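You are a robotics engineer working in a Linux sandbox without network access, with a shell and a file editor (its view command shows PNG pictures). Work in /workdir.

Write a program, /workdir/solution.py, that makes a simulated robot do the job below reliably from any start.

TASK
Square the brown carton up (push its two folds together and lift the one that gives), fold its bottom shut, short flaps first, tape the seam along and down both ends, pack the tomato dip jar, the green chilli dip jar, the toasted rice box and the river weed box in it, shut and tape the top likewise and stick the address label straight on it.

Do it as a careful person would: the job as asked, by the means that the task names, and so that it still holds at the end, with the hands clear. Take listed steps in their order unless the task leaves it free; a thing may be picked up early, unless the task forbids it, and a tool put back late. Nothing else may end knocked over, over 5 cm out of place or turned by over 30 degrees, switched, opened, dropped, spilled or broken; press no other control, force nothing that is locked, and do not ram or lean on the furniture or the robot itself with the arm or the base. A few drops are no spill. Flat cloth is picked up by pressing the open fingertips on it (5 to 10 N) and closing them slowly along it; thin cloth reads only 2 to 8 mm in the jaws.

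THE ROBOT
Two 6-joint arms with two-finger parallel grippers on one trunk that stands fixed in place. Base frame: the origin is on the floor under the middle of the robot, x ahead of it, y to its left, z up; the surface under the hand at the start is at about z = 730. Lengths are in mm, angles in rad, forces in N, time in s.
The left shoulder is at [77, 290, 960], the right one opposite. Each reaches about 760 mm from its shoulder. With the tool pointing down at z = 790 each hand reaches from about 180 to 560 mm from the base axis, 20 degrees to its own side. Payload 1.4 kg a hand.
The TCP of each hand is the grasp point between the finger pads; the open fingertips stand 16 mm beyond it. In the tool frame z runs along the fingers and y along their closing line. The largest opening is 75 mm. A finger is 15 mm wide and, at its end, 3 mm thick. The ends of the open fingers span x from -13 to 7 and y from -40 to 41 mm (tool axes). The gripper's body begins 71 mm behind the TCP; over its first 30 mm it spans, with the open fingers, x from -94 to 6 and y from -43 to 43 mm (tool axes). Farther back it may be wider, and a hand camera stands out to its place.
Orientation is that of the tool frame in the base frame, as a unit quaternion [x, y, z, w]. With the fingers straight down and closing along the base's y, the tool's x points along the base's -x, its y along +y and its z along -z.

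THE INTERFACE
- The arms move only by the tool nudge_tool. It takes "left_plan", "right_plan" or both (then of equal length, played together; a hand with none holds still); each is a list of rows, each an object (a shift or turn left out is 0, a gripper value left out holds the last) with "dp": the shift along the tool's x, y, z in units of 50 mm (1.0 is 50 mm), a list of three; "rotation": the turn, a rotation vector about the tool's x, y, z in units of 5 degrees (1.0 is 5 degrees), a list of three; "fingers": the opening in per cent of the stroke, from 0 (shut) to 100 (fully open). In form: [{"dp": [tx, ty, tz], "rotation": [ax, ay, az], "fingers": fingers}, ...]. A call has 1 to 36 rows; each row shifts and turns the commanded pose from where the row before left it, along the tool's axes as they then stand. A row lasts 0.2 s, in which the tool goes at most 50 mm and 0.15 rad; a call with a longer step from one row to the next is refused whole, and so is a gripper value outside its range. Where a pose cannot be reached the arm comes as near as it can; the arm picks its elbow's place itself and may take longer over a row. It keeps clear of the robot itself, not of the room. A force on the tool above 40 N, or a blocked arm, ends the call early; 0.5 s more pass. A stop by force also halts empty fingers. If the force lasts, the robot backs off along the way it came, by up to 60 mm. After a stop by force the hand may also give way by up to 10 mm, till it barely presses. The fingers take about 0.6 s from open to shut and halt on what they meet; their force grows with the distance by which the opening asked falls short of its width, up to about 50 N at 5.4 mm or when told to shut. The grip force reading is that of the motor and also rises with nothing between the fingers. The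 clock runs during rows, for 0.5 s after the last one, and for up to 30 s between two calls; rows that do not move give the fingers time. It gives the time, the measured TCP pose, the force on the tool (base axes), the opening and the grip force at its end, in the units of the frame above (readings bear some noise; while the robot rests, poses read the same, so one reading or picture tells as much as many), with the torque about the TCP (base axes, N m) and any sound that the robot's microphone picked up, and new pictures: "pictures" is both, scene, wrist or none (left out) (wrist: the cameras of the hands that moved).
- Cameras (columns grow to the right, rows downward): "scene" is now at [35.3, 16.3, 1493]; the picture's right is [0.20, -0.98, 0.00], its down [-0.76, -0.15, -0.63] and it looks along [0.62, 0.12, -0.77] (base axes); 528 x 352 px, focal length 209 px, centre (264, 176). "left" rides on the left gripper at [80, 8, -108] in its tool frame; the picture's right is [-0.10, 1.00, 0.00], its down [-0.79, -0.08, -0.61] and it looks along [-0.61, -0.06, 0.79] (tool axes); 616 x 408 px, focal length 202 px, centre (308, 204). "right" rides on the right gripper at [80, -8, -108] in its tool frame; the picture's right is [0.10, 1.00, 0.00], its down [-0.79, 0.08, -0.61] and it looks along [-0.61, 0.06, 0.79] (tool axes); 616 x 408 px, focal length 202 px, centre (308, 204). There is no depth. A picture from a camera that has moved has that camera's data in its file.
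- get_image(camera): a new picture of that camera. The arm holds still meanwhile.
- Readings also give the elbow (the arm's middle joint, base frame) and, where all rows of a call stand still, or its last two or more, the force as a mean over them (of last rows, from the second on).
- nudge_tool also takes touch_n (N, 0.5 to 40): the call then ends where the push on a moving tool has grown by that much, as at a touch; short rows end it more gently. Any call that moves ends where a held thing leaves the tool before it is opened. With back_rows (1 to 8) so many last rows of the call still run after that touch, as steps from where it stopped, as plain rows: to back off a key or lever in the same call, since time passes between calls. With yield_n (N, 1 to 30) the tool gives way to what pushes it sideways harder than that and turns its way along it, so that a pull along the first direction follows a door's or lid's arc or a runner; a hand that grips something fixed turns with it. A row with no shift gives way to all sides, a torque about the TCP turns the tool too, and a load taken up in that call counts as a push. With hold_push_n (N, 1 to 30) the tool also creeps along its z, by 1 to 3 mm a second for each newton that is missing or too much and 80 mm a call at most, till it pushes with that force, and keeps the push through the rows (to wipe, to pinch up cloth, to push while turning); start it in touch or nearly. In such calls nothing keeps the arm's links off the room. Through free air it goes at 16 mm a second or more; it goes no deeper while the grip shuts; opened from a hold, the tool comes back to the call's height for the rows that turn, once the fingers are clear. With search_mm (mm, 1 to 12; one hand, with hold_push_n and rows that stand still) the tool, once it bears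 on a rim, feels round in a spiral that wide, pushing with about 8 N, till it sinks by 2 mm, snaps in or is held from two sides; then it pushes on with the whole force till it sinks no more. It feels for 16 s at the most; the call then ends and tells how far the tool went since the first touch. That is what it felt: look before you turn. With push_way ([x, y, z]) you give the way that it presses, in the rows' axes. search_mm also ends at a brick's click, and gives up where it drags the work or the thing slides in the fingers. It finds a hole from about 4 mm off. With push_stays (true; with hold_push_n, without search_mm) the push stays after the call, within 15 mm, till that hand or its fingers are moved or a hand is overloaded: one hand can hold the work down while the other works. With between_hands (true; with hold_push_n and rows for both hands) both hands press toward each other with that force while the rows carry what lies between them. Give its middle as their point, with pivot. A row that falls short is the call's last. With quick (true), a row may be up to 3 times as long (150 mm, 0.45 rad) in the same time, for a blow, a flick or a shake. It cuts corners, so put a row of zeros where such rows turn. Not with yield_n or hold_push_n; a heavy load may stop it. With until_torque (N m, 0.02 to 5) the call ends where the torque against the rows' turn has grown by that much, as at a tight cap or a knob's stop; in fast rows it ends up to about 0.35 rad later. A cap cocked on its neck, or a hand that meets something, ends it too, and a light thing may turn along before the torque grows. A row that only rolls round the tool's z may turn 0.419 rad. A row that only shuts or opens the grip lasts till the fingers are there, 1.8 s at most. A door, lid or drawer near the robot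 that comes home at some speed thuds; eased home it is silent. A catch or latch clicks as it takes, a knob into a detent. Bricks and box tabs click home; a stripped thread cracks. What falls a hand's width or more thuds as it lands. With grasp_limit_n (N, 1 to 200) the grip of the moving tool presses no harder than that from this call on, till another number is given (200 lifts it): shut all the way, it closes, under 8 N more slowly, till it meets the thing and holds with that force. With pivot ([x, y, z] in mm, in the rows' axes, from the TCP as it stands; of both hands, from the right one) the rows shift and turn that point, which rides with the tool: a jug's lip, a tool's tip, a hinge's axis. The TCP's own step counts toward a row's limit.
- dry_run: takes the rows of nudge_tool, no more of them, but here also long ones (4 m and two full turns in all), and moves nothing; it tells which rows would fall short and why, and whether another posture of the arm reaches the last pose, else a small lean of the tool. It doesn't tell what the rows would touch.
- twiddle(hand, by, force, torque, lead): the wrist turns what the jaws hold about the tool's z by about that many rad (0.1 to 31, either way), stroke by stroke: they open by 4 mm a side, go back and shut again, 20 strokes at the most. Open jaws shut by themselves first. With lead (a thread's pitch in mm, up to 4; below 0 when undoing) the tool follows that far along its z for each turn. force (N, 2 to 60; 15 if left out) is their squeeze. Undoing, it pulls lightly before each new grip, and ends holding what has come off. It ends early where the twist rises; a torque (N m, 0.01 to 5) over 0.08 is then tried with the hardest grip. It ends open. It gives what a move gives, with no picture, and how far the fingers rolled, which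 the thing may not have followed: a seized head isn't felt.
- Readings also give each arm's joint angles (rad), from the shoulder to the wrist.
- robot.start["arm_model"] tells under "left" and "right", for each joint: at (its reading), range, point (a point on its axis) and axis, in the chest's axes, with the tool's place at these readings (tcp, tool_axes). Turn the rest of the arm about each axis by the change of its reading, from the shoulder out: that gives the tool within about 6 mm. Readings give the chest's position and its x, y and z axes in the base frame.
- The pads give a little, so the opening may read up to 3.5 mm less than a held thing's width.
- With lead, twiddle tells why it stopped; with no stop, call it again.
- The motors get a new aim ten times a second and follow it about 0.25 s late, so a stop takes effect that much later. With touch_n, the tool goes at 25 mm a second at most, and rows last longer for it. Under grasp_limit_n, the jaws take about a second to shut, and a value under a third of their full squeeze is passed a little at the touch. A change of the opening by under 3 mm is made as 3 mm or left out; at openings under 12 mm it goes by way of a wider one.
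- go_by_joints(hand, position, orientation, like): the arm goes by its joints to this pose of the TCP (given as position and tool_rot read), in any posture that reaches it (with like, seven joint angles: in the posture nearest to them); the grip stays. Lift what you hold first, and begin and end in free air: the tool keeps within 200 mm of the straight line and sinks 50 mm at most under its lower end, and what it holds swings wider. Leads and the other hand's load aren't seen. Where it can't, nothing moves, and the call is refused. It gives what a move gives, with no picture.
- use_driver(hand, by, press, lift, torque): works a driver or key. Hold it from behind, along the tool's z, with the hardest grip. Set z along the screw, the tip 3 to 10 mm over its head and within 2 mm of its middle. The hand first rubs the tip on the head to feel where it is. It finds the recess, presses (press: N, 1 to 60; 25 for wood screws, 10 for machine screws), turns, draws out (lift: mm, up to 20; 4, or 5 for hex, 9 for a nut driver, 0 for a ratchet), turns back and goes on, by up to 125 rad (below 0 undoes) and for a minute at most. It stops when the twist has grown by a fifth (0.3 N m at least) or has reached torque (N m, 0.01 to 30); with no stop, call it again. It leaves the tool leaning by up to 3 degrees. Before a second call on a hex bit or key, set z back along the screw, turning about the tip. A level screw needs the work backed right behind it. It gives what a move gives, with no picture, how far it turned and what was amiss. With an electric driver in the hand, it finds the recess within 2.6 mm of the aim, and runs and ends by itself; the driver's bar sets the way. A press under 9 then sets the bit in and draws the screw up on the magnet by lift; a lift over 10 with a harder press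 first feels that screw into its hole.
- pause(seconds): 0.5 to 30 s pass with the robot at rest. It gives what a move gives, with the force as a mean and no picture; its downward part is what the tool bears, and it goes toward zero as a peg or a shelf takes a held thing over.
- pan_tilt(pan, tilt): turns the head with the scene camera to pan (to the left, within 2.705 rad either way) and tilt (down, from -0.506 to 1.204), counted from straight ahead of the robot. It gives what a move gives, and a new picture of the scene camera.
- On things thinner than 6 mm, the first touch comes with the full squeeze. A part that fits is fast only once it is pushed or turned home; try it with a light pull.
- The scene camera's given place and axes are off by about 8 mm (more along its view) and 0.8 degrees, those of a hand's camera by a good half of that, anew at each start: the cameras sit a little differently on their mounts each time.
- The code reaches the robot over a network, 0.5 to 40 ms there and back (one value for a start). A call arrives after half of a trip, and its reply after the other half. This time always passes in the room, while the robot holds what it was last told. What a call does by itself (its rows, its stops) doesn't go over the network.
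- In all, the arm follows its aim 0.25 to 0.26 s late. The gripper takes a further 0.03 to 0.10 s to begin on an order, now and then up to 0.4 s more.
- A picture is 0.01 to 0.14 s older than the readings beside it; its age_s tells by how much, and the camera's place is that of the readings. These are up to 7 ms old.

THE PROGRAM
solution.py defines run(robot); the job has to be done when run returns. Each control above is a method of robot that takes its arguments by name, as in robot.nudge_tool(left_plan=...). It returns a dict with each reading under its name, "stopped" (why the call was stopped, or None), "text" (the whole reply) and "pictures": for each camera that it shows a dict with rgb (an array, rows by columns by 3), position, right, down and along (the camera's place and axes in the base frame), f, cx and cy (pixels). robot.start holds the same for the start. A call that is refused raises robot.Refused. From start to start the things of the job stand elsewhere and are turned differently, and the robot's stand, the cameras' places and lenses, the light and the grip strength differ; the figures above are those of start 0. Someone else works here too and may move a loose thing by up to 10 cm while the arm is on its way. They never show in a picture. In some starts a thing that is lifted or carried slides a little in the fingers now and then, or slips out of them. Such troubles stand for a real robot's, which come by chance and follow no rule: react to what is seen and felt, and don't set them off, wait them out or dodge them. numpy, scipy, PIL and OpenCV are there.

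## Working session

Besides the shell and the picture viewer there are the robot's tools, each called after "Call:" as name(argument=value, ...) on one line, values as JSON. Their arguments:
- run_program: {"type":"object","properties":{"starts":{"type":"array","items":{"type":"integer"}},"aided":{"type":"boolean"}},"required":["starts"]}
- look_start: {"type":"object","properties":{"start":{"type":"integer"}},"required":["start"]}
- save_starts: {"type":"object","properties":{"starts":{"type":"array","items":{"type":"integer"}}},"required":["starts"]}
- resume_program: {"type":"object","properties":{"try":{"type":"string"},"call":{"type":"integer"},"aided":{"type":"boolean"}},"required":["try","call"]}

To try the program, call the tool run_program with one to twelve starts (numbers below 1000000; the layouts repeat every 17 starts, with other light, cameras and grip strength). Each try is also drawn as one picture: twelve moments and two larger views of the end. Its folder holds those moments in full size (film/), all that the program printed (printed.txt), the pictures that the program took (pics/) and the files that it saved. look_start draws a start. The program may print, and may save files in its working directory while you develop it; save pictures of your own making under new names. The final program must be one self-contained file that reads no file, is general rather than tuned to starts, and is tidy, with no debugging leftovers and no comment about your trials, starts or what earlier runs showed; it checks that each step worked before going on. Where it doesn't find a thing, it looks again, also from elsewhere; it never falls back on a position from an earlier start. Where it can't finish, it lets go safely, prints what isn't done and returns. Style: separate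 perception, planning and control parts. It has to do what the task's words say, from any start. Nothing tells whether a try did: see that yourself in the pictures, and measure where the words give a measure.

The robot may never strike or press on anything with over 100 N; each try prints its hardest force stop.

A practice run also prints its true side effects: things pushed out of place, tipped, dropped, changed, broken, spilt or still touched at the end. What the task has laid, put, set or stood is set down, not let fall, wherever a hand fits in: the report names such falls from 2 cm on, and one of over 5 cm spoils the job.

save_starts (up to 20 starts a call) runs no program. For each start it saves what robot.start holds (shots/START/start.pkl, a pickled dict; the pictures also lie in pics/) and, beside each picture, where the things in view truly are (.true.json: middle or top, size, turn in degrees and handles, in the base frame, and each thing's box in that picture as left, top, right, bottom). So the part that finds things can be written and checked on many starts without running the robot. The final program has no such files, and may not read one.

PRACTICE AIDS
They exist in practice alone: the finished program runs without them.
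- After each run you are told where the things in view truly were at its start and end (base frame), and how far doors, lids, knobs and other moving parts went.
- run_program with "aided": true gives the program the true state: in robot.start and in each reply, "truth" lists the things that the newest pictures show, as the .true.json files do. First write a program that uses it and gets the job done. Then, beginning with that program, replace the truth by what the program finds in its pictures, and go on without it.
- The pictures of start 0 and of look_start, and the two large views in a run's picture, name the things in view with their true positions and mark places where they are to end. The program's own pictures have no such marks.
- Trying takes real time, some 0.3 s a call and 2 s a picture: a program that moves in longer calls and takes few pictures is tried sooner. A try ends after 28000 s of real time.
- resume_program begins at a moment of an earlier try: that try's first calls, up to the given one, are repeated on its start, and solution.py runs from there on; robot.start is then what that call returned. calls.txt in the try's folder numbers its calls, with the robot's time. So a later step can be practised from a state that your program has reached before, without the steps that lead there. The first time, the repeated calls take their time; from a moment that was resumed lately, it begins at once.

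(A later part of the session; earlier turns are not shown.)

Call:
run_program(starts=[34,35,36,38,39,40,41,42,43,44,47,49], aided=true)

```text
start 34: the program ran to its end; ended at 1520 s after 1149 calls; force stops 0; side effects: none; picture: runs/122_start34/film.png
truly, at the start (base frame, mm): brown carton middle [455.0, -127.0, 732.0], turned -115.0 degrees; tomato dip jar middle [304.0, 63.0, 763.0], turned -94.0 degrees; brown carton inside top [417.0, -109.0, 808.0], turned -115.0 degrees; green chilli dip jar middle [357.0, 173.0, 763.0], turned 62.0 degrees; toasted rice box middle [507.0, 48.0, 750.0], turned -45.0 degrees; river weed box middle [459.0, 160.0, 747.0], turned -69.0 degrees; address label middle [656.0, 137.0, 805.0], turned -94.0 degrees; brown carton back bottom flap middle [313.0, -225.0, 741.0], turned to 0.0 degrees (shut 90.0, open 0.0); brown carton front bottom flap middle [377.0, -90.0, 732.0], turned to 0.0 degrees (shut 90.0, open 0.0); brown carton left bottom flap middle [393.0, -64.0, 738.0], turned to 0.0 degrees (shut 90.0, open 0.0); black die middle [416.0, 440.0, 742.0], turned -90.0 degrees; brown carton back wall middle [391.0, -262.0, 741.0], turned to 178.0 degrees (shut 90.0, open 0.0); brown carton left wall middle [468.0, -99.0, 738.0], turned to 2.0 degrees (shut 90.0, open 0.0); brass die middle [416.0, 360.0, 742.0], turned -90.0 degrees; brown carton back top flap middle [469.0, -299.0, 741.0], turned to 0.0 degrees (shut 90.0, open 0.0); copper die middle [416.0, 280.0, 742.0], turned -90.0 degrees
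truly, at the end (base frame, mm): brown carton middle [552.0, -84.0, 780.0], turned -51.0 degrees; tomato dip jar middle [479.0, -50.0, 770.0], turned 100.0 degrees; address label middle [513.0, -122.0, 830.0], turned -139.0 degrees; black die middle [416.0, 440.0, 742.0], turned -90.0 degrees; brass die middle [416.0, 360.0, 742.0], turned -90.0 degrees; copper die middle [416.0, 280.0, 742.0], turned -90.0 degrees; wing nut middle [511.0, 440.0, 740.0], turned -90.0 degrees; wing nut middle [511.0, 365.0, 740.0], turned -90.0 degrees; noodle press base middle [468.0, 630.0, 818.0], turned -90.0 degrees; hand wheel middle [511.0, 280.0, 737.0], turned -90.0 degrees
truly, parts that move: brown carton back bottom flap turns from 90 (shut) to 0 (open) degrees: 0 at the start, -22.7 to 90.3 on the way, 90 at the end; brown carton front bottom flap turns from 90 (shut) to 0 (open) degrees: 0 at the start, -4 to 90.3 on the way, 90 at the end; brown carton left bottom flap turns from 90 (shut) to 0 (open) degrees: 0 at the start, 0 to 98.2 on the way, 89.7 at the end; brown carton back wall turns from 90 (shut) to 0 (open) degrees: 178 at the start, 45 to 178 on the way, 90.1 at the end; brown carton left wall turns from 90 (shut) to 0 (open) degrees: 2 at the start, 2 to 135 on the way, 89.9 at the end; brown carton back top flap turns from 90 (shut) to 0 (open) degrees: 0 at the start, -9.9 to 90.3 on the way, 90 at the end; brown carton front top flap turns from 90 (shut) to 0 (open) degrees: 0 at the start, -7.2 to 90.3 on the way, 90.2 at the end; brown carton right bottom flap turns from 90 (shut) to 0 (open) degrees: -0 at the start, -0.2 to 150.9 on the way, 89.7 at the end
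Trouble with the step 'square the carton up': the grip missed the toasted rice box
Trouble with the step 'tape its bottom': the roller left its way
[1149] undone []
calls 1149

start 35: the program ran to its end; ended at 1419 s after 1080 calls; force stops 0; side effects: none; picture: runs/122_start35/film.png
truly, at the start (base frame, mm): brown carton middle [456.0, -158.0, 732.0], turned -71.0 degrees; tomato dip jar middle [393.0, 34.0, 763.0], turned -55.0 degrees; brown carton inside top [416.0, -172.0, 808.0], turned -71.0 degrees; green chilli dip jar middle [379.0, 140.0, 763.0], turned -137.0 degrees; toasted rice box middle [542.0, 31.0, 750.0], turned -97.0 degrees; river weed box middle [504.0, 117.0, 747.0], turned -79.0 degrees; address label middle [646.0, 74.0, 805.0], turned -97.0 degrees; brown carton left bottom flap middle [368.0, -156.0, 738.0], turned to 0.0 degrees (shut 90.0, open 0.0); brown carton front bottom flap middle [375.0, -186.0, 732.0], turned to 0.0 degrees (shut 90.0, open 0.0); brown carton left wall middle [446.0, -129.0, 738.0], turned to 2.0 degrees (shut 90.0, open 0.0); brown carton back bottom flap middle [424.0, -328.0, 741.0], turned to 0.0 degrees (shut 90.0, open 0.0); brown carton left top flap middle [524.0, -102.0, 738.0], turned to 0.0 degrees (shut 90.0, open 0.0); brown carton back wall middle [505.0, -299.0, 741.0], turned to 178.0 degrees (shut 90.0, open 0.0); brown carton front top flap middle [538.0, -129.0, 732.0], turned to 0.0 degrees (shut 90.0, open 0.0); black die middle [466.0, 390.0, 742.0], turned -90.0 degrees; brass die middle [466.0, 310.0, 742.0], turned -90.0 degrees
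truly, at the end (base frame, mm): brown carton middle [552.0, -95.0, 780.0], turned -49.0 degrees; tomato dip jar middle [477.0, -58.0, 770.0], turned -89.0 degrees; address label middle [520.0, -139.0, 830.0], turned -137.0 degrees; black die middle [466.0, 390.0, 742.0], turned -90.0 degrees; brass die middle [466.0, 310.0, 742.0], turned -90.0 degrees; copper die middle [466.0, 230.0, 742.0], turned -90.0 degrees; noodle press base middle [518.0, 580.0, 818.0], turned -90.0 degrees; wing nut middle [561.0, 390.0, 740.0], turned -90.0 degrees; wing nut middle [561.0, 315.0, 740.0], turned -90.0 degrees
truly, parts that move: brown carton left bottom flap turns from 90 (shut) to 0 (open) degrees: 0 at the start, 0 to 104.3 on the way, 89.7 at the end; brown carton front bottom flap turns from 90 (shut) to 0 (open) degrees: 0 at the start, -2 to 90.3 on the way, 90 at the end; brown carton left wall turns from 90 (shut) to 0 (open) degrees: 2 at the start, 2 to 135 on the way, 88.5 at the end; brown carton back bottom flap turns from 90 (shut) to 0 (open) degrees: 0 at the start, -25.5 to 90.3 on the way, 90 at the end; brown carton left top flap turns from 90 (shut) to 0 (open) degrees: 0 at the start, 0 to 103.7 on the way, 89.9 at the end; brown carton back wall turns from 90 (shut) to 0 (open) degrees: 178 at the start, 45 to 178 on the way, 91.5 at the end; brown carton front top flap turns from 90 (shut) to 0 (open) degrees: 0 at the start, -12.6 to 90.3 on the way, 90.2 at the end; brown carton back top flap turns from 90 (shut) to 0 (open) degrees: 0 at the start, -0.3 to 90.3 on the way, 89.9 at the end
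[1080] undone []
calls 1080

start 36: the program ran to its end; ended at 589 s after 451 calls; force stops 0; side effects: ct weed on the floor; ct tomato broken; ct tomato was dropped, not set down; ct weed was dropped, not set down; picture: runs/122_start36/film.png
truly, at the start (base frame, mm): tomato dip jar middle [557.0, 136.0, 763.0], turned 172.0 degrees; brown carton inside top [375.0, -54.0, 808.0], turned -134.0 degrees; green chilli dip jar middle [502.0, 207.0, 763.0], turned -170.0 degrees; toasted rice box middle [480.0, 70.0, 750.0], turned 54.0 degrees; river weed box middle [588.0, 36.0, 747.0], turned -48.0 degrees; address label middle [672.0, -19.0, 805.0], turned -135.0 degrees; brown carton back wall middle [300.0, -191.0, 741.0], turned to 178.0 degrees (shut 90.0, open 0.0); brown carton back bottom flap middle [239.0, -130.0, 741.0], turned to 0.0 degrees (shut 90.0, open 0.0); brown carton right bottom flap middle [220.0, -155.0, 734.0], turned to -0.0 degrees (shut 90.0, open 0.0); brown carton front bottom flap middle [344.0, -23.0, 732.0], turned to 0.0 degrees (shut 90.0, open 0.0); brown carton left wall middle [427.0, -62.0, 738.0], turned to 2.0 degrees (shut 90.0, open 0.0); brown carton left bottom flap middle [368.0, -5.0, 738.0], turned to 0.0 degrees (shut 90.0, open 0.0); brown carton back top flap middle [362.0, -251.0, 741.0], turned to 0.0 degrees (shut 90.0, open 0.0); brown carton front top flap middle [467.0, -144.0, 732.0], turned to 0.0 degrees (shut 90.0, open 0.0); brown carton left top flap middle [485.0, -120.0, 738.0], turned to 0.0 degrees (shut 90.0, open 0.0); red tape gun middle [208.0, -339.0, 759.0], turned -38.0 degrees
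truly, at the end (base frame, mm): brown carton middle [430.0, -187.0, 854.0], turned -58.0 degrees; tomato dip jar middle [-5656.0, 5799.0, -59967.0], turned 172.0 degrees; brown carton inside top [495.0, -145.0, 896.0], turned -58.0 degrees; green chilli dip jar middle [477.0, 248.0, 763.0], turned -168.0 degrees; toasted rice box middle [575.0, 212.0, 750.0], turned 53.0 degrees; address label middle [672.0, -19.0, 805.0], turned -135.0 degrees; red tape gun middle [208.0, -339.0, 759.0], turned -38.0 degrees; light switch rocker middle [448.0, -660.0, 1193.0], turned to 7.0 degrees (shut -7.0, open 7.0)
truly, parts that move: brown carton back wall turns from 90 (shut) to 0 (open) degrees: 178 at the start, 45 to 178 on the way, 90.2 at the end; brown carton back bottom flap turns from 90 (shut) to 0 (open) degrees: 0 at the start, -13.9 to 90.3 on the way, 49 at the end; brown carton right bottom flap turns from 90 (shut) to 0 (open) degrees: -0 at the start, -2.8 to 144.5 on the way, 87 at the end; brown carton front bottom flap turns from 90 (shut) to 0 (open) degrees: 0 at the start, -1.8 to 90.3 on the way, 49.4 at the end; brown carton left wall turns from 90 (shut) to 0 (open) degrees: 2 at the start, 2 to 135 on the way, 89.8 at the end; brown carton left bottom flap turns from 90 (shut) to 0 (open) degrees: 0 at the start, 0 to 107.2 on the way, 87 at the end; brown carton back top flap turns from 90 (shut) to 0 (open) degrees: 0 at the start, -0.2 to 3.1 on the way, 1.8 at the end; brown carton front top flap turns from 90 (shut) to 0 (open) degrees: 0 at the start, -2.2 to 2.4 on the way, -0.4 at the end
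Trouble with the step 'square the carton up': a move ended early: stopped in row 2 (left hand): the held thing left the tool; the commanded pose is now the measured one
Trouble with the step 'square the carton up': the river weed box was not found
Trouble with the step 'tape its bottom': no way was found to lead the tape gun
Trouble with the step 'tape its bottom': no way was found to pinch the carton
Trouble with the step 'tape its bottom': no way was found to pinch the carton
[451] !! tape1 Trouble('no way was found to pinch the carton') tape:3143 keep_in_place:2950 bring_to_place:2943 lead_pinched:2917 approach:2561 plan:2913 wrapped:3550 pinch:1664 choose:1330 best_of:1325
calls 451

start 38: the program ran to its end; ended at 1510 s after 1159 calls; force stops 0; side effects: none; picture: runs/122_start38/film.png
truly, at the start (base frame, mm): tomato dip jar middle [374.0, 17.0, 763.0], turned -14.0 degrees; brown carton inside top [462.0, -131.0, 808.0], turned -82.0 degrees; green chilli dip jar middle [457.0, 36.0, 763.0], turned -118.0 degrees; toasted rice box middle [697.0, -185.0, 750.0], turned 14.0 degrees; river weed box middle [583.0, 68.0, 747.0], turned -80.0 degrees; address label middle [690.0, 48.0, 805.0], turned -82.0 degrees; brown carton left bottom flap middle [418.0, -107.0, 738.0], turned to 0.0 degrees (shut 90.0, open 0.0); brown carton front bottom flap middle [418.0, -138.0, 732.0], turned to 0.0 degrees (shut 90.0, open 0.0); brown carton back bottom flap middle [440.0, -286.0, 741.0], turned to 0.0 degrees (shut 90.0, open 0.0); copper die middle [516.0, 230.0, 742.0], turned -90.0 degrees; brown carton left wall middle [499.0, -95.0, 738.0], turned to 2.0 degrees (shut 90.0, open 0.0); brown carton back wall middle [525.0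, -273.0, 741.0], turned to 178.0 degrees (shut 90.0, open 0.0); brass die middle [516.0, 310.0, 742.0], turned -90.0 degrees; brown carton left top flap middle [581.0, -83.0, 738.0], turned to 0.0 degrees (shut 90.0, open 0.0); hand wheel middle [611.0, 230.0, 737.0], turned -90.0 degrees; brown carton front top flap middle [589.0, -113.0, 732.0], turned to 0.0 degrees (shut 90.0, open 0.0)
truly, at the end (base frame, mm): brown carton middle [561.0, -96.0, 780.0], turned -50.0 degrees; address label middle [522.0, -127.0, 830.0], turned -140.0 degrees; black die middle [516.0, 390.0, 742.0], turned -90.0 degrees; brass die middle [516.0, 310.0, 742.0], turned -90.0 degrees; copper die middle [516.0, 230.0, 742.0], turned -90.0 degrees; noodle press base middle [568.0, 580.0, 818.0], turned -90.0 degrees
truly, parts that move: brown carton left bottom flap turns from 90 (shut) to 0 (open) degrees: 0 at the start, 0 to 103.9 on the way, 89.7 at the end; brown carton front bottom flap turns from 90 (shut) to 0 (open) degrees: 0 at the start, -2.2 to 90.3 on the way, 90 at the end; brown carton back bottom flap turns from 90 (shut) to 0 (open) degrees: 0 at the start, -26.4 to 90.3 on the way, 90 at the end; brown carton left wall turns from 90 (shut) to 0 (open) degrees: 2 at the start, 2 to 135 on the way, 88.6 at the end; brown carton back wall turns from 90 (shut) to 0 (open) degrees: 178 at the start, 45 to 178 on the way, 91.4 at the end; brown carton left top flap turns from 90 (shut) to 0 (open) degrees: 0 at the start, 0 to 102 on the way, 89.8 at the end; brown carton front top flap turns from 90 (shut) to 0 (open) degrees: 0 at the start, -9.5 to 90.3 on the way, 90.2 at the end; brown carton back top flap turns from 90 (shut) to 0 (open) degrees: 0 at the start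, -1.4 to 90.3 on the way, 89.8 at the end
[1159] undone []
calls 1159

start 39: the program ran to its end; ended at 1497 s after 1109 calls; force stops 1, the hardest at 40 N; side effects: none; picture: runs/122_start39/film.png
truly, at the start (base frame, mm): brown carton middle [442.0, -131.0, 732.0], turned -83.0 degrees; tomato dip jar middle [474.0, 133.0, 763.0], turned -75.0 degrees; brown carton inside top [400.0, -137.0, 808.0], turned -83.0 degrees; green chilli dip jar middle [381.0, 132.0, 763.0], turned -157.0 degrees; toasted rice box middle [627.0, 25.0, 750.0], turned 73.0 degrees; river weed box middle [582.0, 121.0, 747.0], turned -123.0 degrees; address label middle [736.0, 131.0, 805.0], turned -97.0 degrees; brown carton front bottom flap middle [356.0, -142.0, 732.0], turned to 0.0 degrees (shut 90.0, open 0.0); brown carton left bottom flap middle [356.0, -112.0, 738.0], turned to 0.0 degrees (shut 90.0, open 0.0); brown carton left wall middle [438.0, -101.0, 738.0], turned to 2.0 degrees (shut 90.0, open 0.0); brown carton back bottom flap middle [376.0, -291.0, 741.0], turned to 0.0 degrees (shut 90.0, open 0.0); brown carton back wall middle [461.0, -280.0, 741.0], turned to 178.0 degrees (shut 90.0, open 0.0); brown carton left top flap middle [520.0, -91.0, 738.0], turned to 0.0 degrees (shut 90.0, open 0.0); brown carton front top flap middle [528.0, -120.0, 732.0], turned to 0.0 degrees (shut 90.0, open 0.0); brown carton back top flap middle [547.0, -269.0, 741.0], turned to 0.0 degrees (shut 90.0, open 0.0); copper die middle [516.0, 280.0, 742.0], turned -90.0 degrees
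truly, at the end (base frame, mm): brown carton middle [557.0, -74.0, 780.0], turned -47.0 degrees; address label middle [524.0, -105.0, 830.0], turned -137.0 degrees; black die middle [516.0, 440.0, 742.0], turned -90.0 degrees; brass die middle [516.0, 360.0, 742.0], turned -90.0 degrees; copper die middle [516.0, 280.0, 742.0], turned -90.0 degrees
truly, parts that move: brown carton front bottom flap turns from 90 (shut) to 0 (open) degrees: 0 at the start, -2.5 to 90.3 on the way, 90 at the end; brown carton left bottom flap turns from 90 (shut) to 0 (open) degrees: 0 at the start, 0 to 104.9 on the way, 89.7 at the end; brown carton left wall turns from 90 (shut) to 0 (open) degrees: 2 at the start, 2 to 135 on the way, 89.7 at the end; brown carton back bottom flap turns from 90 (shut) to 0 (open) degrees: 0 at the start, -26.7 to 90.3 on the way, 90 at the end; brown carton back wall turns from 90 (shut) to 0 (open) degrees: 178 at the start, 45 to 178 on the way, 90.3 at the end; brown carton left top flap turns from 90 (shut) to 0 (open) degrees: 0 at the start, -0.1 to 102.4 on the way, 89.9 at the end; brown carton front top flap turns from 90 (shut) to 0 (open) degrees: 0 at the start, -9.2 to 90.3 on the way, 90.2 at the end; brown carton back top flap turns from 90 (shut) to 0 (open) degrees: 0 at the start, -0.8 to 90.3 on the way, 89.9 at the end
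Trouble with the step 'stand it bottom up': a move ended early: stopped in row 1 (right hand): the force on the tool passed its limit at 40 N (the readings are from after the stop); the commanded pose is now the measured one
Trouble with the step 'put the tape gun back': a move ended early: stopped in row 7 (right hand): the held thing left the tool; the commanded pose is now the measured one
[1109] undone []
calls 1109

start 40: the program ran to its end; ended at 488 s after 353 calls; force stops 0; side effects: none; picture: runs/122_start40/film.png
truly, at the start (base frame, mm): brown carton middle [508.0, -167.0, 732.0], turned -94.0 degrees; tomato dip jar middle [419.0, 20.0, 763.0], turned 50.0 degrees; brown carton inside top [466.0, -164.0, 808.0], turned -94.0 degrees; green chilli dip jar middle [428.0, 117.0, 763.0], turned -171.0 degrees; toasted rice box middle [609.0, 23.0, 750.0], turned -126.0 degrees; river weed box middle [553.0, 143.0, 747.0], turned -113.0 degrees; address label middle [710.0, 74.0, 805.0], turned -90.0 degrees; brown carton left bottom flap middle [427.0, -131.0, 738.0], turned to 0.0 degrees (shut 90.0, open 0.0); brown carton front bottom flap middle [421.0, -161.0, 732.0], turned to 0.0 degrees (shut 90.0, open 0.0); brown carton back bottom flap middle [412.0, -311.0, 741.0], turned to 0.0 degrees (shut 90.0, open 0.0); brown carton left wall middle [510.0, -136.0, 738.0], turned to 2.0 degrees (shut 90.0, open 0.0); brown carton back wall middle [498.0, -316.0, 741.0], turned to 178.0 degrees (shut 90.0, open 0.0); brown carton left top flap middle [592.0, -142.0, 738.0], turned to 0.0 degrees (shut 90.0, open 0.0); black die middle [516.0, 390.0, 742.0], turned -90.0 degrees; brown carton front top flap middle [594.0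, -172.0, 732.0], turned to 0.0 degrees (shut 90.0, open 0.0); brass die middle [516.0, 310.0, 742.0], turned -90.0 degrees
truly, at the end (base frame, mm): brown carton middle [434.0, -183.0, 854.0], turned -51.0 degrees; tomato dip jar middle [444.0, 52.0, 763.0], turned 50.0 degrees; green chilli dip jar middle [428.0, 117.0, 763.0], turned -171.0 degrees; toasted rice box middle [625.0, 68.0, 750.0], turned -97.0 degrees; river weed box middle [553.0, 143.0, 747.0], turned -113.0 degrees; address label middle [710.0, 74.0, 805.0], turned -90.0 degrees; black die middle [516.0, 390.0, 742.0], turned -90.0 degrees; brass die middle [516.0, 310.0, 742.0], turned -90.0 degrees; copper die middle [516.0, 230.0, 742.0], turned -90.0 degrees
truly, parts that move: brown carton left bottom flap turns from 90 (shut) to 0 (open) degrees: 0 at the start, 0 to 104.5 on the way, 87.1 at the end; brown carton front bottom flap turns from 90 (shut) to 0 (open) degrees: 0 at the start, -1.4 to 90.3 on the way, 49.1 at the end; brown carton back bottom flap turns from 90 (shut) to 0 (open) degrees: 0 at the start, -6.3 to 90.3 on the way, 48.7 at the end; brown carton left wall turns from 90 (shut) to 0 (open) degrees: 2 at the start, 2 to 135 on the way, 89.7 at the end; brown carton back wall turns from 90 (shut) to 0 (open) degrees: 178 at the start, 45 to 178 on the way, 90.3 at the end; brown carton left top flap turns from 90 (shut) to 0 (open) degrees: 0 at the start, 0 to 0 on the way, 0 at the end; brown carton front top flap turns from 90 (shut) to 0 (open) degrees: 0 at the start, -1.7 to 2.1 on the way, 0.2 at the end; brown carton back top flap turns from 90 (shut) to 0 (open) degrees: 0 at the start, -0.2 to 2.9 on the way, 1.6 at the end
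Trouble with the step 'tape its bottom': a move ended early: stopped in row 9 (right hand): the held thing left the tool; the commanded pose is now the measured one
Trouble with the step 'tape its bottom': no way was found to reach the tape gun
Trouble with the step 'tape its bottom': no way was found to reach the tape gun
[353] !! tape1 Trouble('no way was found to reach the tape gun') tape:3147 wrapped:3550 gun_haul:1936 choose:1330 best_of:1325
calls 353

start 41: the program ran to its end; ended at 1381 s after 1035 calls; force stops 0; side effects: none; picture: runs/122_start41/film.png
truly, at the start (base frame, mm): brown carton middle [448.0, -171.0, 732.0], turned -102.0 degrees; tomato dip jar middle [390.0, 7.0, 763.0], turned -179.0 degrees; brown carton inside top [406.0, -163.0, 808.0], turned -102.0 degrees; green chilli dip jar middle [409.0, 99.0, 763.0], turned 19.0 degrees; toasted rice box middle [584.0, -31.0, 750.0], turned -93.0 degrees; river weed box middle [537.0, 59.0, 747.0], turned 116.0 degrees; address label middle [644.0, 84.0, 805.0], turned -97.0 degrees; brown carton front bottom flap middle [363.0, -154.0, 732.0], turned to 0.0 degrees (shut 90.0, open 0.0); brown carton back bottom flap middle [333.0, -301.0, 741.0], turned to 0.0 degrees (shut 90.0, open 0.0); brown carton left bottom flap middle [373.0, -126.0, 738.0], turned to 0.0 degrees (shut 90.0, open 0.0); brown carton back wall middle [418.0, -318.0, 741.0], turned to 178.0 degrees (shut 90.0, open 0.0); brown carton left wall middle [454.0, -142.0, 738.0], turned to 2.0 degrees (shut 90.0, open 0.0); black die middle [466.0, 390.0, 742.0], turned -90.0 degrees; brown carton front top flap middle [532.0, -189.0, 732.0], turned to 0.0 degrees (shut 90.0, open 0.0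); brown carton left top flap middle [534.0, -158.0, 738.0], turned to 0.0 degrees (shut 90.0, open 0.0); brown carton back top flap middle [502.0, -336.0, 741.0], turned to 0.0 degrees (shut 90.0, open 0.0)
truly, at the end (base frame, mm): brown carton middle [552.0, -85.0, 780.0], turned -50.0 degrees; tomato dip jar middle [475.0, -49.0, 770.0], turned 34.0 degrees; address label middle [517.0, -123.0, 831.0], turned -138.0 degrees; black die middle [466.0, 390.0, 742.0], turned -90.0 degrees; brass die middle [466.0, 310.0, 742.0], turned -90.0 degrees; copper die middle [466.0, 230.0, 742.0], turned -90.0 degrees; noodle press base middle [518.0, 580.0, 818.0], turned -90.0 degrees; wing nut middle [561.0, 390.0, 740.0], turned -90.0 degrees; wing nut middle [561.0, 315.0, 740.0], turned -90.0 degrees
truly, parts that move: brown carton front bottom flap turns from 90 (shut) to 0 (open) degrees: 0 at the start, -1.9 to 90.3 on the way, 90 at the end; brown carton back bottom flap turns from 90 (shut) to 0 (open) degrees: 0 at the start, -23.3 to 90.3 on the way, 90 at the end; brown carton left bottom flap turns from 90 (shut) to 0 (open) degrees: 0 at the start, 0 to 101.2 on the way, 89.7 at the end; brown carton back wall turns from 90 (shut) to 0 (open) degrees: 178 at the start, 45 to 178 on the way, 90.3 at the end; brown carton left wall turns from 90 (shut) to 0 (open) degrees: 2 at the start, 2 to 135 on the way, 89.7 at the end; brown carton front top flap turns from 90 (shut) to 0 (open) degrees: 0 at the start, -9.3 to 90.3 on the way, 90.2 at the end; brown carton left top flap turns from 90 (shut) to 0 (open) degrees: 0 at the start, 0 to 104.9 on the way, 89.9 at the end; brown carton back top flap turns from 90 (shut) to 0 (open) degrees: 0 at the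 start, -10.1 to 90.3 on the way, 89.9 at the end
[1035] undone []
calls 1035

start 42: the program ran to its end; ended at 963 s after 707 calls; force stops 0; side effects: ct chilli was dropped, not set down; picture: runs/122_start42/film.png
truly, at the start (base frame, mm): tomato dip jar middle [387.0, 80.0, 763.0], turned -70.0 degrees; brown carton inside top [511.0, -120.0, 808.0], turned -124.0 degrees; green chilli dip jar middle [360.0, -62.0, 763.0], turned 80.0 degrees; toasted rice box middle [393.0, 167.0, 750.0], turned -78.0 degrees; river weed box middle [544.0, 153.0, 747.0], turned -171.0 degrees; address label middle [695.0, 117.0, 805.0], turned -74.0 degrees; brown carton back bottom flap middle [391.0, -220.0, 741.0], turned to 0.0 degrees (shut 90.0, open 0.0); brown carton right bottom flap middle [378.0, -248.0, 734.0], turned to -0.0 degrees (shut 90.0, open 0.0); brown carton back wall middle [463.0, -268.0, 741.0], turned to 178.0 degrees (shut 90.0, open 0.0); brown carton front bottom flap middle [474.0, -95.0, 732.0], turned to 0.0 degrees (shut 90.0, open 0.0); brown carton left bottom flap middle [494.0, -73.0, 738.0], turned to 0.0 degrees (shut 90.0, open 0.0); copper die middle [466.0, 280.0, 742.0], turned -90.0 degrees; brown carton left wall middle [563.0, -118.0, 738.0], turned to 2.0 degrees (shut 90.0, open 0.0); brown carton back top flap middle [535.0, -316.0, 741.0], turned to 0.0 degrees (shut 90.0, open 0.0); brass die middle [466.0, 360.0, 742.0], turned -90.0 degrees; brown carton front top flap middle [618.0, -191.0, 732.0], turned to 0.0 degrees (shut 90.0, open 0.0)
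truly, at the end (base frame, mm): brown carton middle [544.0, -85.0, 780.0], turned -50.0 degrees; brown carton inside top [485.0, -134.0, 738.0], turned -50.0 degrees; green chilli dip jar middle [206.0, -107.0, 71.0], turned -50.0 degrees; toasted rice box middle [393.0, 167.0, 750.0], turned -78.0 degrees; river weed box middle [544.0, 153.0, 747.0], turned -171.0 degrees; address label middle [695.0, 117.0, 805.0], turned -74.0 degrees; black die middle [466.0, 440.0, 742.0], turned -90.0 degrees; brass die middle [466.0, 360.0, 742.0], turned -90.0 degrees; copper die middle [466.0, 280.0, 742.0], turned -90.0 degrees; wing nut middle [561.0, 440.0, 740.0], turned -90.0 degrees; wing nut middle [561.0, 365.0, 740.0], turned -90.0 degrees; noodle press base middle [518.0, 630.0, 818.0], turned -90.0 degrees; hand wheel middle [561.0, 280.0, 737.0], turned -90.0 degrees
truly, parts that move: brown carton back bottom flap turns from 90 (shut) to 0 (open) degrees: 0 at the start, -24.7 to 90.3 on the way, 90 at the end; brown carton right bottom flap turns from 90 (shut) to 0 (open) degrees: -0 at the start, -0 to 156.6 on the way, 89.8 at the end; brown carton back wall turns from 90 (shut) to 0 (open) degrees: 178 at the start, 45 to 178 on the way, 90.2 at the end; brown carton front bottom flap turns from 90 (shut) to 0 (open) degrees: 0 at the start, -1.9 to 90.3 on the way, 90.1 at the end; brown carton left bottom flap turns from 90 (shut) to 0 (open) degrees: 0 at the start, 0 to 104.1 on the way, 89.8 at the end; brown carton left wall turns from 90 (shut) to 0 (open) degrees: 2 at the start, 2 to 135 on the way, 89.8 at the end; brown carton back top flap turns from 90 (shut) to 0 (open) degrees: 0 at the start, -0.1 to 2.7 on the way, 0.6 at the end; brown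 carton front top flap turns from 90 (shut) to 0 (open) degrees: 0 at the start, -12.2 to 2.6 on the way, 0.3 at the end
Trouble with the step 'pack the tomato dip jar': a move ended early: stopped in row 4 (left hand): the held thing left the tool; the commanded pose is now the measured one
Trouble with the step 'pack the green chilli dip jar': a move ended early: stopped in row 5 (right hand): the held thing left the tool; the commanded pose is now the measured one
Trouble with the step 'pack the green chilli dip jar': the green chilli dip jar was not found
Trouble with the step 'pack the green chilli dip jar': the green chilli dip jar was not found
[707] !! chilli Trouble('the green chilli dip jar was not found') pack:3236 fetch:2745 approach:2567 locate:2551
calls 707

start 43: the program ran to its end; ended at 1417 s after 1075 calls; force stops 0; side effects: none; picture: runs/122_start43/film.png
truly, at the start (base frame, mm): brown carton middle [495.0, -106.0, 732.0], turned -90.0 degrees; tomato dip jar middle [373.0, 111.0, 763.0], turned -58.0 degrees; brown carton inside top [453.0, -106.0, 808.0], turned -90.0 degrees; green chilli dip jar middle [665.0, 9.0, 763.0], turned 110.0 degrees; toasted rice box middle [557.0, 68.0, 750.0], turned 4.0 degrees; river weed box middle [488.0, 149.0, 747.0], turned -91.0 degrees; address label middle [660.0, 124.0, 805.0], turned -90.0 degrees; brown carton left bottom flap middle [413.0, -76.0, 738.0], turned to 0.0 degrees (shut 90.0, open 0.0); brown carton front bottom flap middle [409.0, -106.0, 732.0], turned to 0.0 degrees (shut 90.0, open 0.0); black die middle [466.0, 440.0, 742.0], turned -90.0 degrees; brown carton back bottom flap middle [409.0, -256.0, 741.0], turned to 0.0 degrees (shut 90.0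, open 0.0); brass die middle [466.0, 360.0, 742.0], turned -90.0 degrees; brown carton left wall middle [495.0, -76.0, 738.0], turned to 2.0 degrees (shut 90.0, open 0.0); copper die middle [466.0, 280.0, 742.0], turned -90.0 degrees; brown carton back wall middle [495.0, -256.0, 741.0], turned to 178.0 degrees (shut 90.0, open 0.0); wing nut middle [561.0, 440.0, 740.0], turned -90.0 degrees
truly, at the end (base frame, mm): brown carton middle [550.0, -89.0, 780.0], turned -50.0 degrees; tomato dip jar middle [475.0, -52.0, 770.0], turned -98.0 degrees; address label middle [514.0, -124.0, 830.0], turned -137.0 degrees; black die middle [466.0, 440.0, 742.0], turned -90.0 degrees; brass die middle [466.0, 360.0, 742.0], turned -90.0 degrees; copper die middle [466.0, 280.0, 742.0], turned -90.0 degrees; wing nut middle [561.0, 440.0, 740.0], turned -90.0 degrees; wing nut middle [561.0, 365.0, 740.0], turned -90.0 degrees; noodle press base middle [518.0, 630.0, 818.0], turned -90.0 degrees; hand wheel middle [561.0, 280.0, 737.0], turned -90.0 degrees
truly, parts that move: brown carton left bottom flap turns from 90 (shut) to 0 (open) degrees: 0 at the start, 0 to 100.1 on the way, 89.7 at the end; brown carton front bottom flap turns from 90 (shut) to 0 (open) degrees: 0 at the start, -1.7 to 90.3 on the way, 90 at the end; brown carton back bottom flap turns from 90 (shut) to 0 (open) degrees: 0 at the start, -27.6 to 90.3 on the way, 90 at the end; brown carton left wall turns from 90 (shut) to 0 (open) degrees: 2 at the start, 2 to 135 on the way, 89.4 at the end; brown carton back wall turns from 90 (shut) to 0 (open) degrees: 178 at the start, 45 to 178 on the way, 90.6 at the end; brown carton left top flap turns from 90 (shut) to 0 (open) degrees: 0 at the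 start, 0 to 99.7 on the way, 89.9 at the end; brown carton back top flap turns from 90 (shut) to 0 (open) degrees: 0 at the start, -2.7 to 90.3 on the way, 89.9 at the end; brown carton front top flap turns from 90 (shut) to 0 (open) degrees: 0 at the start, -7.7 to 90.3 on the way, 90.2 at the end
Trouble with the step 'pack the green chilli dip jar': a move ended early: stopped in row 4 (left hand): the held thing left the tool; the commanded pose is now the measured one
[1075] undone []
calls 1075

start 44: the program ran to its end; ended at 513 s after 368 calls; force stops 0; side effects: none; picture: runs/122_start44/film.png
truly, at the start (base frame, mm): brown carton middle [426.0, -116.0, 732.0], turned -83.0 degrees; tomato dip jar middle [320.0, 80.0, 763.0], turned -3.0 degrees; brown carton inside top [384.0, -120.0, 808.0], turned -83.0 degrees; green chilli dip jar middle [367.0, 161.0, 763.0], turned 76.0 degrees; toasted rice box middle [422.0, 60.0, 750.0], turned 99.0 degrees; river weed box middle [491.0, 151.0, 747.0], turned -38.0 degrees; address label middle [589.0, 92.0, 805.0], turned -86.0 degrees; brown carton left bottom flap middle [340.0, -95.0, 738.0], turned to 0.0 degrees (shut 90.0, open 0.0); copper die middle [416.0, 280.0, 742.0], turned -90.0 degrees; brown carton front bottom flap middle [340.0, -126.0, 732.0], turned to 0.0 degrees (shut 90.0, open 0.0); brown carton left wall middle [422.0, -86.0, 738.0], turned to 2.0 degrees (shut 90.0, open 0.0); brass die middle [416.0, 360.0, 742.0], turned -90.0 degrees; hand wheel middle [511.0, 280.0, 737.0], turned -90.0 degrees; brown carton back bottom flap middle [357.0, -275.0, 741.0], turned to 0.0 degrees (shut 90.0, open 0.0); brown carton left top flap middle [504.0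, -76.0, 738.0], turned to 0.0 degrees (shut 90.0, open 0.0); label feeder middle [615.0, 93.0, 767.0], turned -86.0 degrees
truly, at the end (base frame, mm): brown carton middle [442.0, -70.0, 871.0], turned -47.0 degrees; tomato dip jar middle [300.0, 126.0, 763.0], turned -3.0 degrees; brown carton inside top [503.0, -25.0, 914.0], turned -47.0 degrees; green chilli dip jar middle [367.0, 161.0, 763.0], turned 76.0 degrees; toasted rice box middle [314.0, 61.0, 750.0], turned 104.0 degrees; river weed box middle [481.0, 113.0, 747.0], turned -55.0 degrees; address label middle [591.0, 93.0, 818.0], turned -86.0 degrees; black die middle [416.0, 440.0, 742.0], turned -90.0 degrees; brass die middle [416.0, 360.0, 742.0], turned -90.0 degrees; copper die middle [416.0, 280.0, 742.0], turned -90.0 degrees; wing nut middle [511.0, 440.0, 740.0], turned -90.0 degrees; wing nut middle [511.0, 365.0, 740.0], turned -90.0 degrees; noodle press base middle [468.0, 630.0, 818.0], turned -90.0 degrees; hand wheel middle [511.0, 280.0, 737.0], turned -90.0 degrees; red tape gun middle [454.0, -494.0, 759.0], turned 2.0 degrees; brown carton left wall middle [430.0, 57.0, 892.0], turned to 87.6 degrees (shut 90.0, open 0.0)
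truly, parts that move: brown carton left bottom flap turns from 90 (shut) to 0 (open) degrees: 0 at the start, 0 to 1.3 on the way, 1.2 at the end; brown carton front bottom flap turns from 90 (shut) to 0 (open) degrees: 0 at the start, 0 to 0.1 on the way, -0 at the end; brown carton left wall turns from 90 (shut) to 0 (open) degrees: 2 at the start, 2 to 135 on the way, 87.6 at the end; brown carton back bottom flap turns from 90 (shut) to 0 (open) degrees: 0 at the start, -26.5 to 2 on the way, -6 at the end; brown carton left top flap turns from 90 (shut) to 0 (open) degrees: 0 at the start, 0 to 1.3 on the way, 1.3 at the end; brown carton back wall turns from 90 (shut) to 0 (open) degrees: 178 at the start, 45 to 178 on the way, 92.4 at the end; brown carton back top flap turns from 90 (shut) to 0 (open) degrees: 0 at the start, -6 to 0.1 on the way, -0.4 at the end; brown carton right bottom flap turns from 90 (shut) to 0 (open) degrees: -0 at the start, -0 to -0 on the way, -0 at the end
Trouble with the step 'stand it bottom up': the carton was not found
Trouble in getting clear: the carton was not found
Trouble with the step 'stand it bottom up': the carton was not found
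Trouble in getting clear: the carton was not found
Trouble with the step 'stand it bottom up': the carton was not found
Trouble in getting clear: the carton was not found
[368] !! up1 Trouble('the carton was not found') set_up:2876 bring_to_place:2945 carry_by_flap:2957 approach:2567 locate:2551
calls 368

start 47: the program ran to its end; ended at 1004 s after 733 calls; force stops 0; side effects: ct chilli was dropped, not set down; picture: runs/122_start47/film.png
truly, at the start (base frame, mm): tomato dip jar middle [510.0, 81.0, 763.0], turned -78.0 degrees; brown carton inside top [530.0, -128.0, 808.0], turned -127.0 degrees; green chilli dip jar middle [425.0, 62.0, 763.0], turned -164.0 degrees; toasted rice box middle [575.0, 175.0, 750.0], turned -55.0 degrees; river weed box middle [416.0, 167.0, 747.0], turned -154.0 degrees; address label middle [732.0, 130.0, 805.0], turned -88.0 degrees; brown carton back bottom flap middle [405.0, -222.0, 741.0], turned to 0.0 degrees (shut 90.0, open 0.0); brown carton right bottom flap middle [390.0, -248.0, 734.0], turned to -0.0 degrees (shut 90.0, open 0.0); black die middle [516.0, 440.0, 742.0], turned -90.0 degrees; brass die middle [516.0, 360.0, 742.0], turned -90.0 degrees; brown carton front bottom flap middle [495.0, -101.0, 732.0], turned to 0.0 degrees (shut 90.0, open 0.0); brown carton left bottom flap middle [516.0, -79.0, 738.0], turned to 0.0 degrees (shut 90.0, open 0.0); brown carton back wall middle [475.0, -273.0, 741.0], turned to 178.0 degrees (shut 90.0, open 0.0); copper die middle [516.0, 280.0, 742.0], turned -90.0 degrees; noodle press base middle [568.0, 630.0, 818.0], turned -90.0 degrees; wing nut middle [611.0, 440.0, 740.0], turned -90.0 degrees
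truly, at the end (base frame, mm): brown carton middle [560.0, -84.0, 780.0], turned -51.0 degrees; brown carton inside top [500.0, -132.0, 738.0], turned -51.0 degrees; green chilli dip jar middle [-45.0, -211.0, 71.0], turned -62.0 degrees; toasted rice box middle [575.0, 175.0, 750.0], turned -55.0 degrees; river weed box middle [416.0, 167.0, 747.0], turned -154.0 degrees; address label middle [732.0, 130.0, 805.0], turned -88.0 degrees; black die middle [516.0, 440.0, 742.0], turned -90.0 degrees; brass die middle [516.0, 360.0, 742.0], turned -90.0 degrees; copper die middle [516.0, 280.0, 742.0], turned -90.0 degrees
truly, parts that move: brown carton back bottom flap turns from 90 (shut) to 0 (open) degrees: 0 at the start, -25.5 to 90.3 on the way, 90 at the end; brown carton right bottom flap turns from 90 (shut) to 0 (open) degrees: -0 at the start, -0 to 156.1 on the way, 89.8 at the end; brown carton front bottom flap turns from 90 (shut) to 0 (open) degrees: 0 at the start, -2 to 90.3 on the way, 90.1 at the end; brown carton left bottom flap turns from 90 (shut) to 0 (open) degrees: 0 at the start, 0 to 107.6 on the way, 89.8 at the end; brown carton back wall turns from 90 (shut) to 0 (open) degrees: 178 at the start, 45 to 178 on the way, 89.9 at the end; brown carton left wall turns from 90 (shut) to 0 (open) degrees: 2 at the start, 2 to 135 on the way, 90.1 at the end; brown carton back top flap turns from 90 (shut) to 0 (open) degrees: 0 at the start, -0.1 to 4 on the way, 1.2 at the end; brown carton left top flap turns from 90 (shut) to 0 (open) degrees: 0 at the start, -0.3 to 0 on the way, -0.2 at the end
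Trouble with the step 'fold its bottom': the right hand cannot reach a place
Trouble with the step 'pack the green chilli dip jar': a move ended early: stopped in row 5 (right hand): the held thing left the tool; the commanded pose is now the measured one
Trouble with the step 'pack the green chilli dip jar': the green chilli dip jar was not found
Trouble with the step 'pack the green chilli dip jar': the green chilli dip jar was not found
[733] !! chilli Trouble('the green chilli dip jar was not found') pack:3236 fetch:2745 approach:2567 locate:2551
calls 733

start 49: the program ran to its end; ended at 1113 s after 834 calls; force stops 0; side effects: none; picture: runs/122_start49/film.png
truly, at the start (base frame, mm): brown carton middle [477.0, -26.0, 732.0], turned -79.0 degrees; tomato dip jar middle [382.0, 130.0, 763.0], turned 93.0 degrees; brown carton inside top [436.0, -34.0, 808.0], turned -79.0 degrees; green chilli dip jar middle [363.0, 212.0, 763.0], turned -86.0 degrees; toasted rice box middle [481.0, 161.0, 750.0], turned -149.0 degrees; river weed box middle [275.0, 272.0, 747.0], turned -158.0 degrees; address label middle [641.0, 170.0, 805.0], turned -91.0 degrees; brown carton front bottom flap middle [392.0, -42.0, 732.0], turned to 0.0 degrees (shut 90.0, open 0.0); brown carton left bottom flap middle [390.0, -12.0, 738.0], turned to 0.0 degrees (shut 90.0, open 0.0); brown carton back bottom flap middle [420.0, -189.0, 741.0], turned to 0.0 degrees (shut 90.0, open 0.0); copper die middle [416.0, 330.0, 742.0], turned -90.0 degrees; brown carton left wall middle [471.0, 4.0, 738.0], turned to 2.0 degrees (shut 90.0, open 0.0); brass die middle [416.0, 410.0, 742.0], turned -90.0 degrees; brown carton back wall middle [505.0, -173.0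, 741.0], turned to 178.0 degrees (shut 90.0, open 0.0); hand wheel middle [511.0, 330.0, 737.0], turned -90.0 degrees; wing nut middle [511.0, 415.0, 740.0], turned -90.0 degrees
truly, at the end (base frame, mm): brown carton middle [429.0, -187.0, 854.0], turned -49.0 degrees; tomato dip jar middle [313.0, 163.0, 763.0], turned 63.0 degrees; brown carton inside top [487.0, -136.0, 896.0], turned -49.0 degrees; green chilli dip jar middle [363.0, 212.0, 763.0], turned -86.0 degrees; toasted rice box middle [478.0, 217.0, 750.0], turned -88.0 degrees; river weed box middle [275.0, 272.0, 747.0], turned -158.0 degrees; address label middle [641.0, 170.0, 805.0], turned -91.0 degrees; brass die middle [416.0, 410.0, 742.0], turned -90.0 degrees; black die middle [416.0, 490.0, 742.0], turned -90.0 degrees; copper die middle [416.0, 330.0, 742.0], turned -90.0 degrees; wing nut middle [511.0, 415.0, 740.0], turned -90.0 degrees; wing nut middle [511.0, 490.0, 740.0], turned -90.0 degrees; hand wheel middle [511.0, 330.0, 737.0], turned -90.0 degrees; noodle press base middle [468.0, 680.0, 818.0], turned -90.0 degrees; press spindle middle [621.0, 370.0, 780.0], turned -90.0 degrees
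truly, parts that move: brown carton front bottom flap turns from 90 (shut) to 0 (open) degrees: 0 at the start, -3.3 to 90.3 on the way, 90.2 at the end; brown carton left bottom flap turns from 90 (shut) to 0 (open) degrees: 0 at the start, 0 to 104.7 on the way, 89.9 at the end; brown carton back bottom flap turns from 90 (shut) to 0 (open) degrees: 0 at the start, -27.1 to 90.3 on the way, 90.3 at the end; brown carton left wall turns from 90 (shut) to 0 (open) degrees: 2 at the start, 2 to 135 on the way, 89.7 at the end; brown carton back wall turns from 90 (shut) to 0 (open) degrees: 178 at the start, 45 to 178 on the way, 90.3 at the end; brown carton left top flap turns from 90 (shut) to 0 (open) degrees: 0 at the start, -0.8 to 0 on the way, -0.5 at the end; brown carton back top flap turns from 90 (shut) to 0 (open) degrees: 0 at the start, -1.4 to 2.6 on the way, 1.8 at the end; brown carton right bottom flap turns from 90 (shut) to 0 (open) degrees: -0 at the start, -4.4 to 149.4 on the way, 89.9 at the end
Trouble with the step 'tape its bottom': the roller left its way
Trouble with the step 'tape its bottom': the bottom did not stay shut
Trouble with the step 'tape its bottom': the bottom did not stay shut
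[834] !! tape1 Trouble('the bottom did not stay shut') tape:3158 check_tape:3165
calls 834
```

```bash
cd /workdir; for s in 36 39 40 42 43 47; do echo "=== $s"; grep -n -B7 -A1 "left the tool" runs/122_start$s/log.txt | grep -v "^--" | cut -c1-230 | grep -v "!!" | tail -22; done
```

```text
=== 36
63-[91]      L [496. 212. 849.] lag[-1. -1. -3.] w74.7
64-[92]      L [495. 212. 849.] lag[ 0. -1. -3.] w74.7
65-[93]      L [498. 211. 803.] lag[-3.  0. -7.] w74.7
66-[94]      L [494. 212. 796.] lag[ 1. -1.  0.] w74.7
67-[95]      L [495. 212. 778.] lag[ 0. -0. -2.] w74.7
68-[96]      L [495. 211. 778.] lag[ 0. -0. -2.] w42.7
69-[97]      L [488. 212. 793.] lag[ 6. -1. 15.] w42.7
70:[98]    STOP stopped in row 2 (left hand): the held thing left the tool; the commanded pose is now the measured one
71-[98]      L [465. 250. 804.] lag[0. 0. 0.] w0.0
73-[99]      L [465. 249. 804.] lag[-0.  0.  0.] w0.0 R [ 135. -563.  986.] lag[-1. -1.  0.] w0.0
=== 39
1014-[1068]      R [ 528. -529.  802.] lag[ 1. -1.  2.] w55.3
1015-[1069]      R [ 530. -531.  806.] lag[-1.  1. -2.] w55.3
1016-[1070]      R [ 548. -514.  763.] lag[-0.  1. -3.] w55.3
1017-[1071]      R [ 550. -514.  761.] lag[-2.  1. -1.] w55.3
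1018-[1072]      R [ 554. -506.  742.] lag[ 1. -0.  1.] w55.3
1019-[1073]      R [ 555. -506.  740.] lag[0. 0. 4.] w22.0
1020-[1074]      R [ 554. -505.  761.] lag[ 1. -1.  9.] w22.0
1021:[1075]    STOP stopped in row 7 (right hand): the held thing left the tool; the commanded pose is now the measured one
1022-[1075]      R [ 547. -460.  799.] lag[0. 0. 0.] w0.0
1024-[1076]      L [235. 432. 985.] lag[0. 0. 0.] w12.2 R [ 575. -467.  828.] lag[-28.   7. -29.] w0.0
=== 40
269-[322]      R [ 488. -575.  808.] lag[ 1. -1.  1.] w54.9
270-[323]      R [ 489. -575.  810.] lag[-0. -0. -1.] w54.9
271-[324]      R [ 500. -571.  767.] lag[-2.  3. -6.] w54.9
272-[325]      R [ 498. -568.  762.] lag[-0.  0. -1.] w54.9
273-[326]      R [ 502. -565.  745.] lag[-0.  0. -3.] w54.9
274-[327]      R [ 501. -565.  744.] lag[-0.  1. -3.] w21.8
275-[328]      R [ 504. -565.  773.] lag[-2. -1.  2.] w21.8
276:[329]    STOP stopped in row 9 (right hand): the held thing left the tool; the commanded pose is now the measured one
277-[329]      R [ 616. -484.  916.] lag[0. 0. 0.] w0.0
279-[330]      L [234. 433. 986.] lag[ 1. -0. -0.] w0.0 R [ 624. -477.  946.] lag[ -8.  -7. -30.] w0.0
=== 42
477-[534]      L [468. 183. 845.] lag[ 2. -0.  1.] w75.0
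478-[535]      L [473. 184. 849.] lag[-3. -0. -3.] w75.0
479-[536]      L [475. 184. 802.] lag[-5. -0. -6.] w75.0
480-[537]      L [471. 184. 796.] lag[-1. -1. -0.] w75.0
481-[538]      L [470. 184. 775.] lag[-0. -1.  1.] w75.0
482-[539]      L [471. 184. 775.] lag[-1. -1.  1.] w42.7
483-[540]      L [465. 186. 792.] lag[ 5. -1. 13.] w42.7
484:[541]    STOP stopped in row 4 (left hand): the held thing left the tool; the commanded pose is now the measured one
485-[541]      L [408.  75. 835.] lag[0. 0. 0.] w0.0
487-[542]      L [408.  74. 834.] lag[1. 0. 0.] w0.0 R [ 134. -566.  984.] lag[-1.  0.  1.] w0.0
556-[616]      R [333.  98. 851.] lag[-1.  1. -2.] w74.8
557-[617]      R [333.  98. 849.] lag[-1.  0.  0.] w74.8
558-[618]      R [336.  99. 801.] lag[-1. -2. -2.] w74.8
559-[619]      R [334.  95. 795.] lag[1. 2. 4.] w74.8
560-[620]      R [334.  97. 783.] lag[ 1. -1. -4.] w74.8
561-[621]      R [335.  96. 781.] lag[ 0. -0. -2.] w42.6
562-[622]      R [332.  91. 796.] lag[ 3.  6. 15.] w42.6
563:[623]    STOP stopped in row 5 (right hand): the held thing left the tool; the commanded pose is now the measured one
564-[623]      R [353.  61. 900.] lag[0. 0. 0.] w0.0
566-[624]    >> heard: thud
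=== 43
507-[554]      L [545. 153. 838.] lag[-1. -1.  0.] w75.0
508-[555]      L [543. 152. 839.] lag[ 1. -0.  0.] w75.0
509-[556]      L [566. 146. 797.] lag[ 2.  1. -2.] w75.0
510-[557]      L [569. 146. 796.] lag[-0.  1. -1.] w75.0
511-[558]      L [577. 144. 777.] lag[1. 1. 1.] w75.0
512-[559]      L [578. 144. 778.] lag[-0.  1.  1.] w42.9
513-[560]      L [568. 148. 789.] lag[10. -4. 19.] w42.9
514:[561]    STOP stopped in row 4 (left hand): the held thing left the tool; the commanded pose is now the measured one
515-[561]      L [472.  73. 838.] lag[0. 0. 0.] w18.6
517-[562]      L [471.  73. 837.] lag[ 0. -0.  1.] w0.0 R [ 134. -569.  986.] lag[-1.  1. -1.] w54.7
=== 47
572-[640] find ['right'] green  [ 403. -285.  730.] yaw -32 | moved [ 1. -0. -0.] | TRUE [([404.0, -287.0, 763.0], 168.0, 0)]
573-[641]      R [ 403. -289.  849.] lag[-1.  0.  0.] w74.9
574-[642]      R [ 403. -287.  800.] lag[-0.  2. -1.] w74.9
575-[643]      R [ 404. -285.  799.] lag[-1. -1.  0.] w74.9
576-[644]      R [ 404. -284.  781.] lag[-1. -1. -2.] w74.9
577-[645]      R [ 403. -284.  780.] lag[-0. -1. -1.] w42.9
578-[646]      R [ 399. -285.  804.] lag[4. 2. 6.] w42.9
579:[647]    STOP stopped in row 5 (right hand): the held thing left the tool; the commanded pose is now the measured one
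580-[647]      R [ 408. -277.  948.] lag[0. 0. 0.] w0.0
582-[648]    >> heard: thud
```

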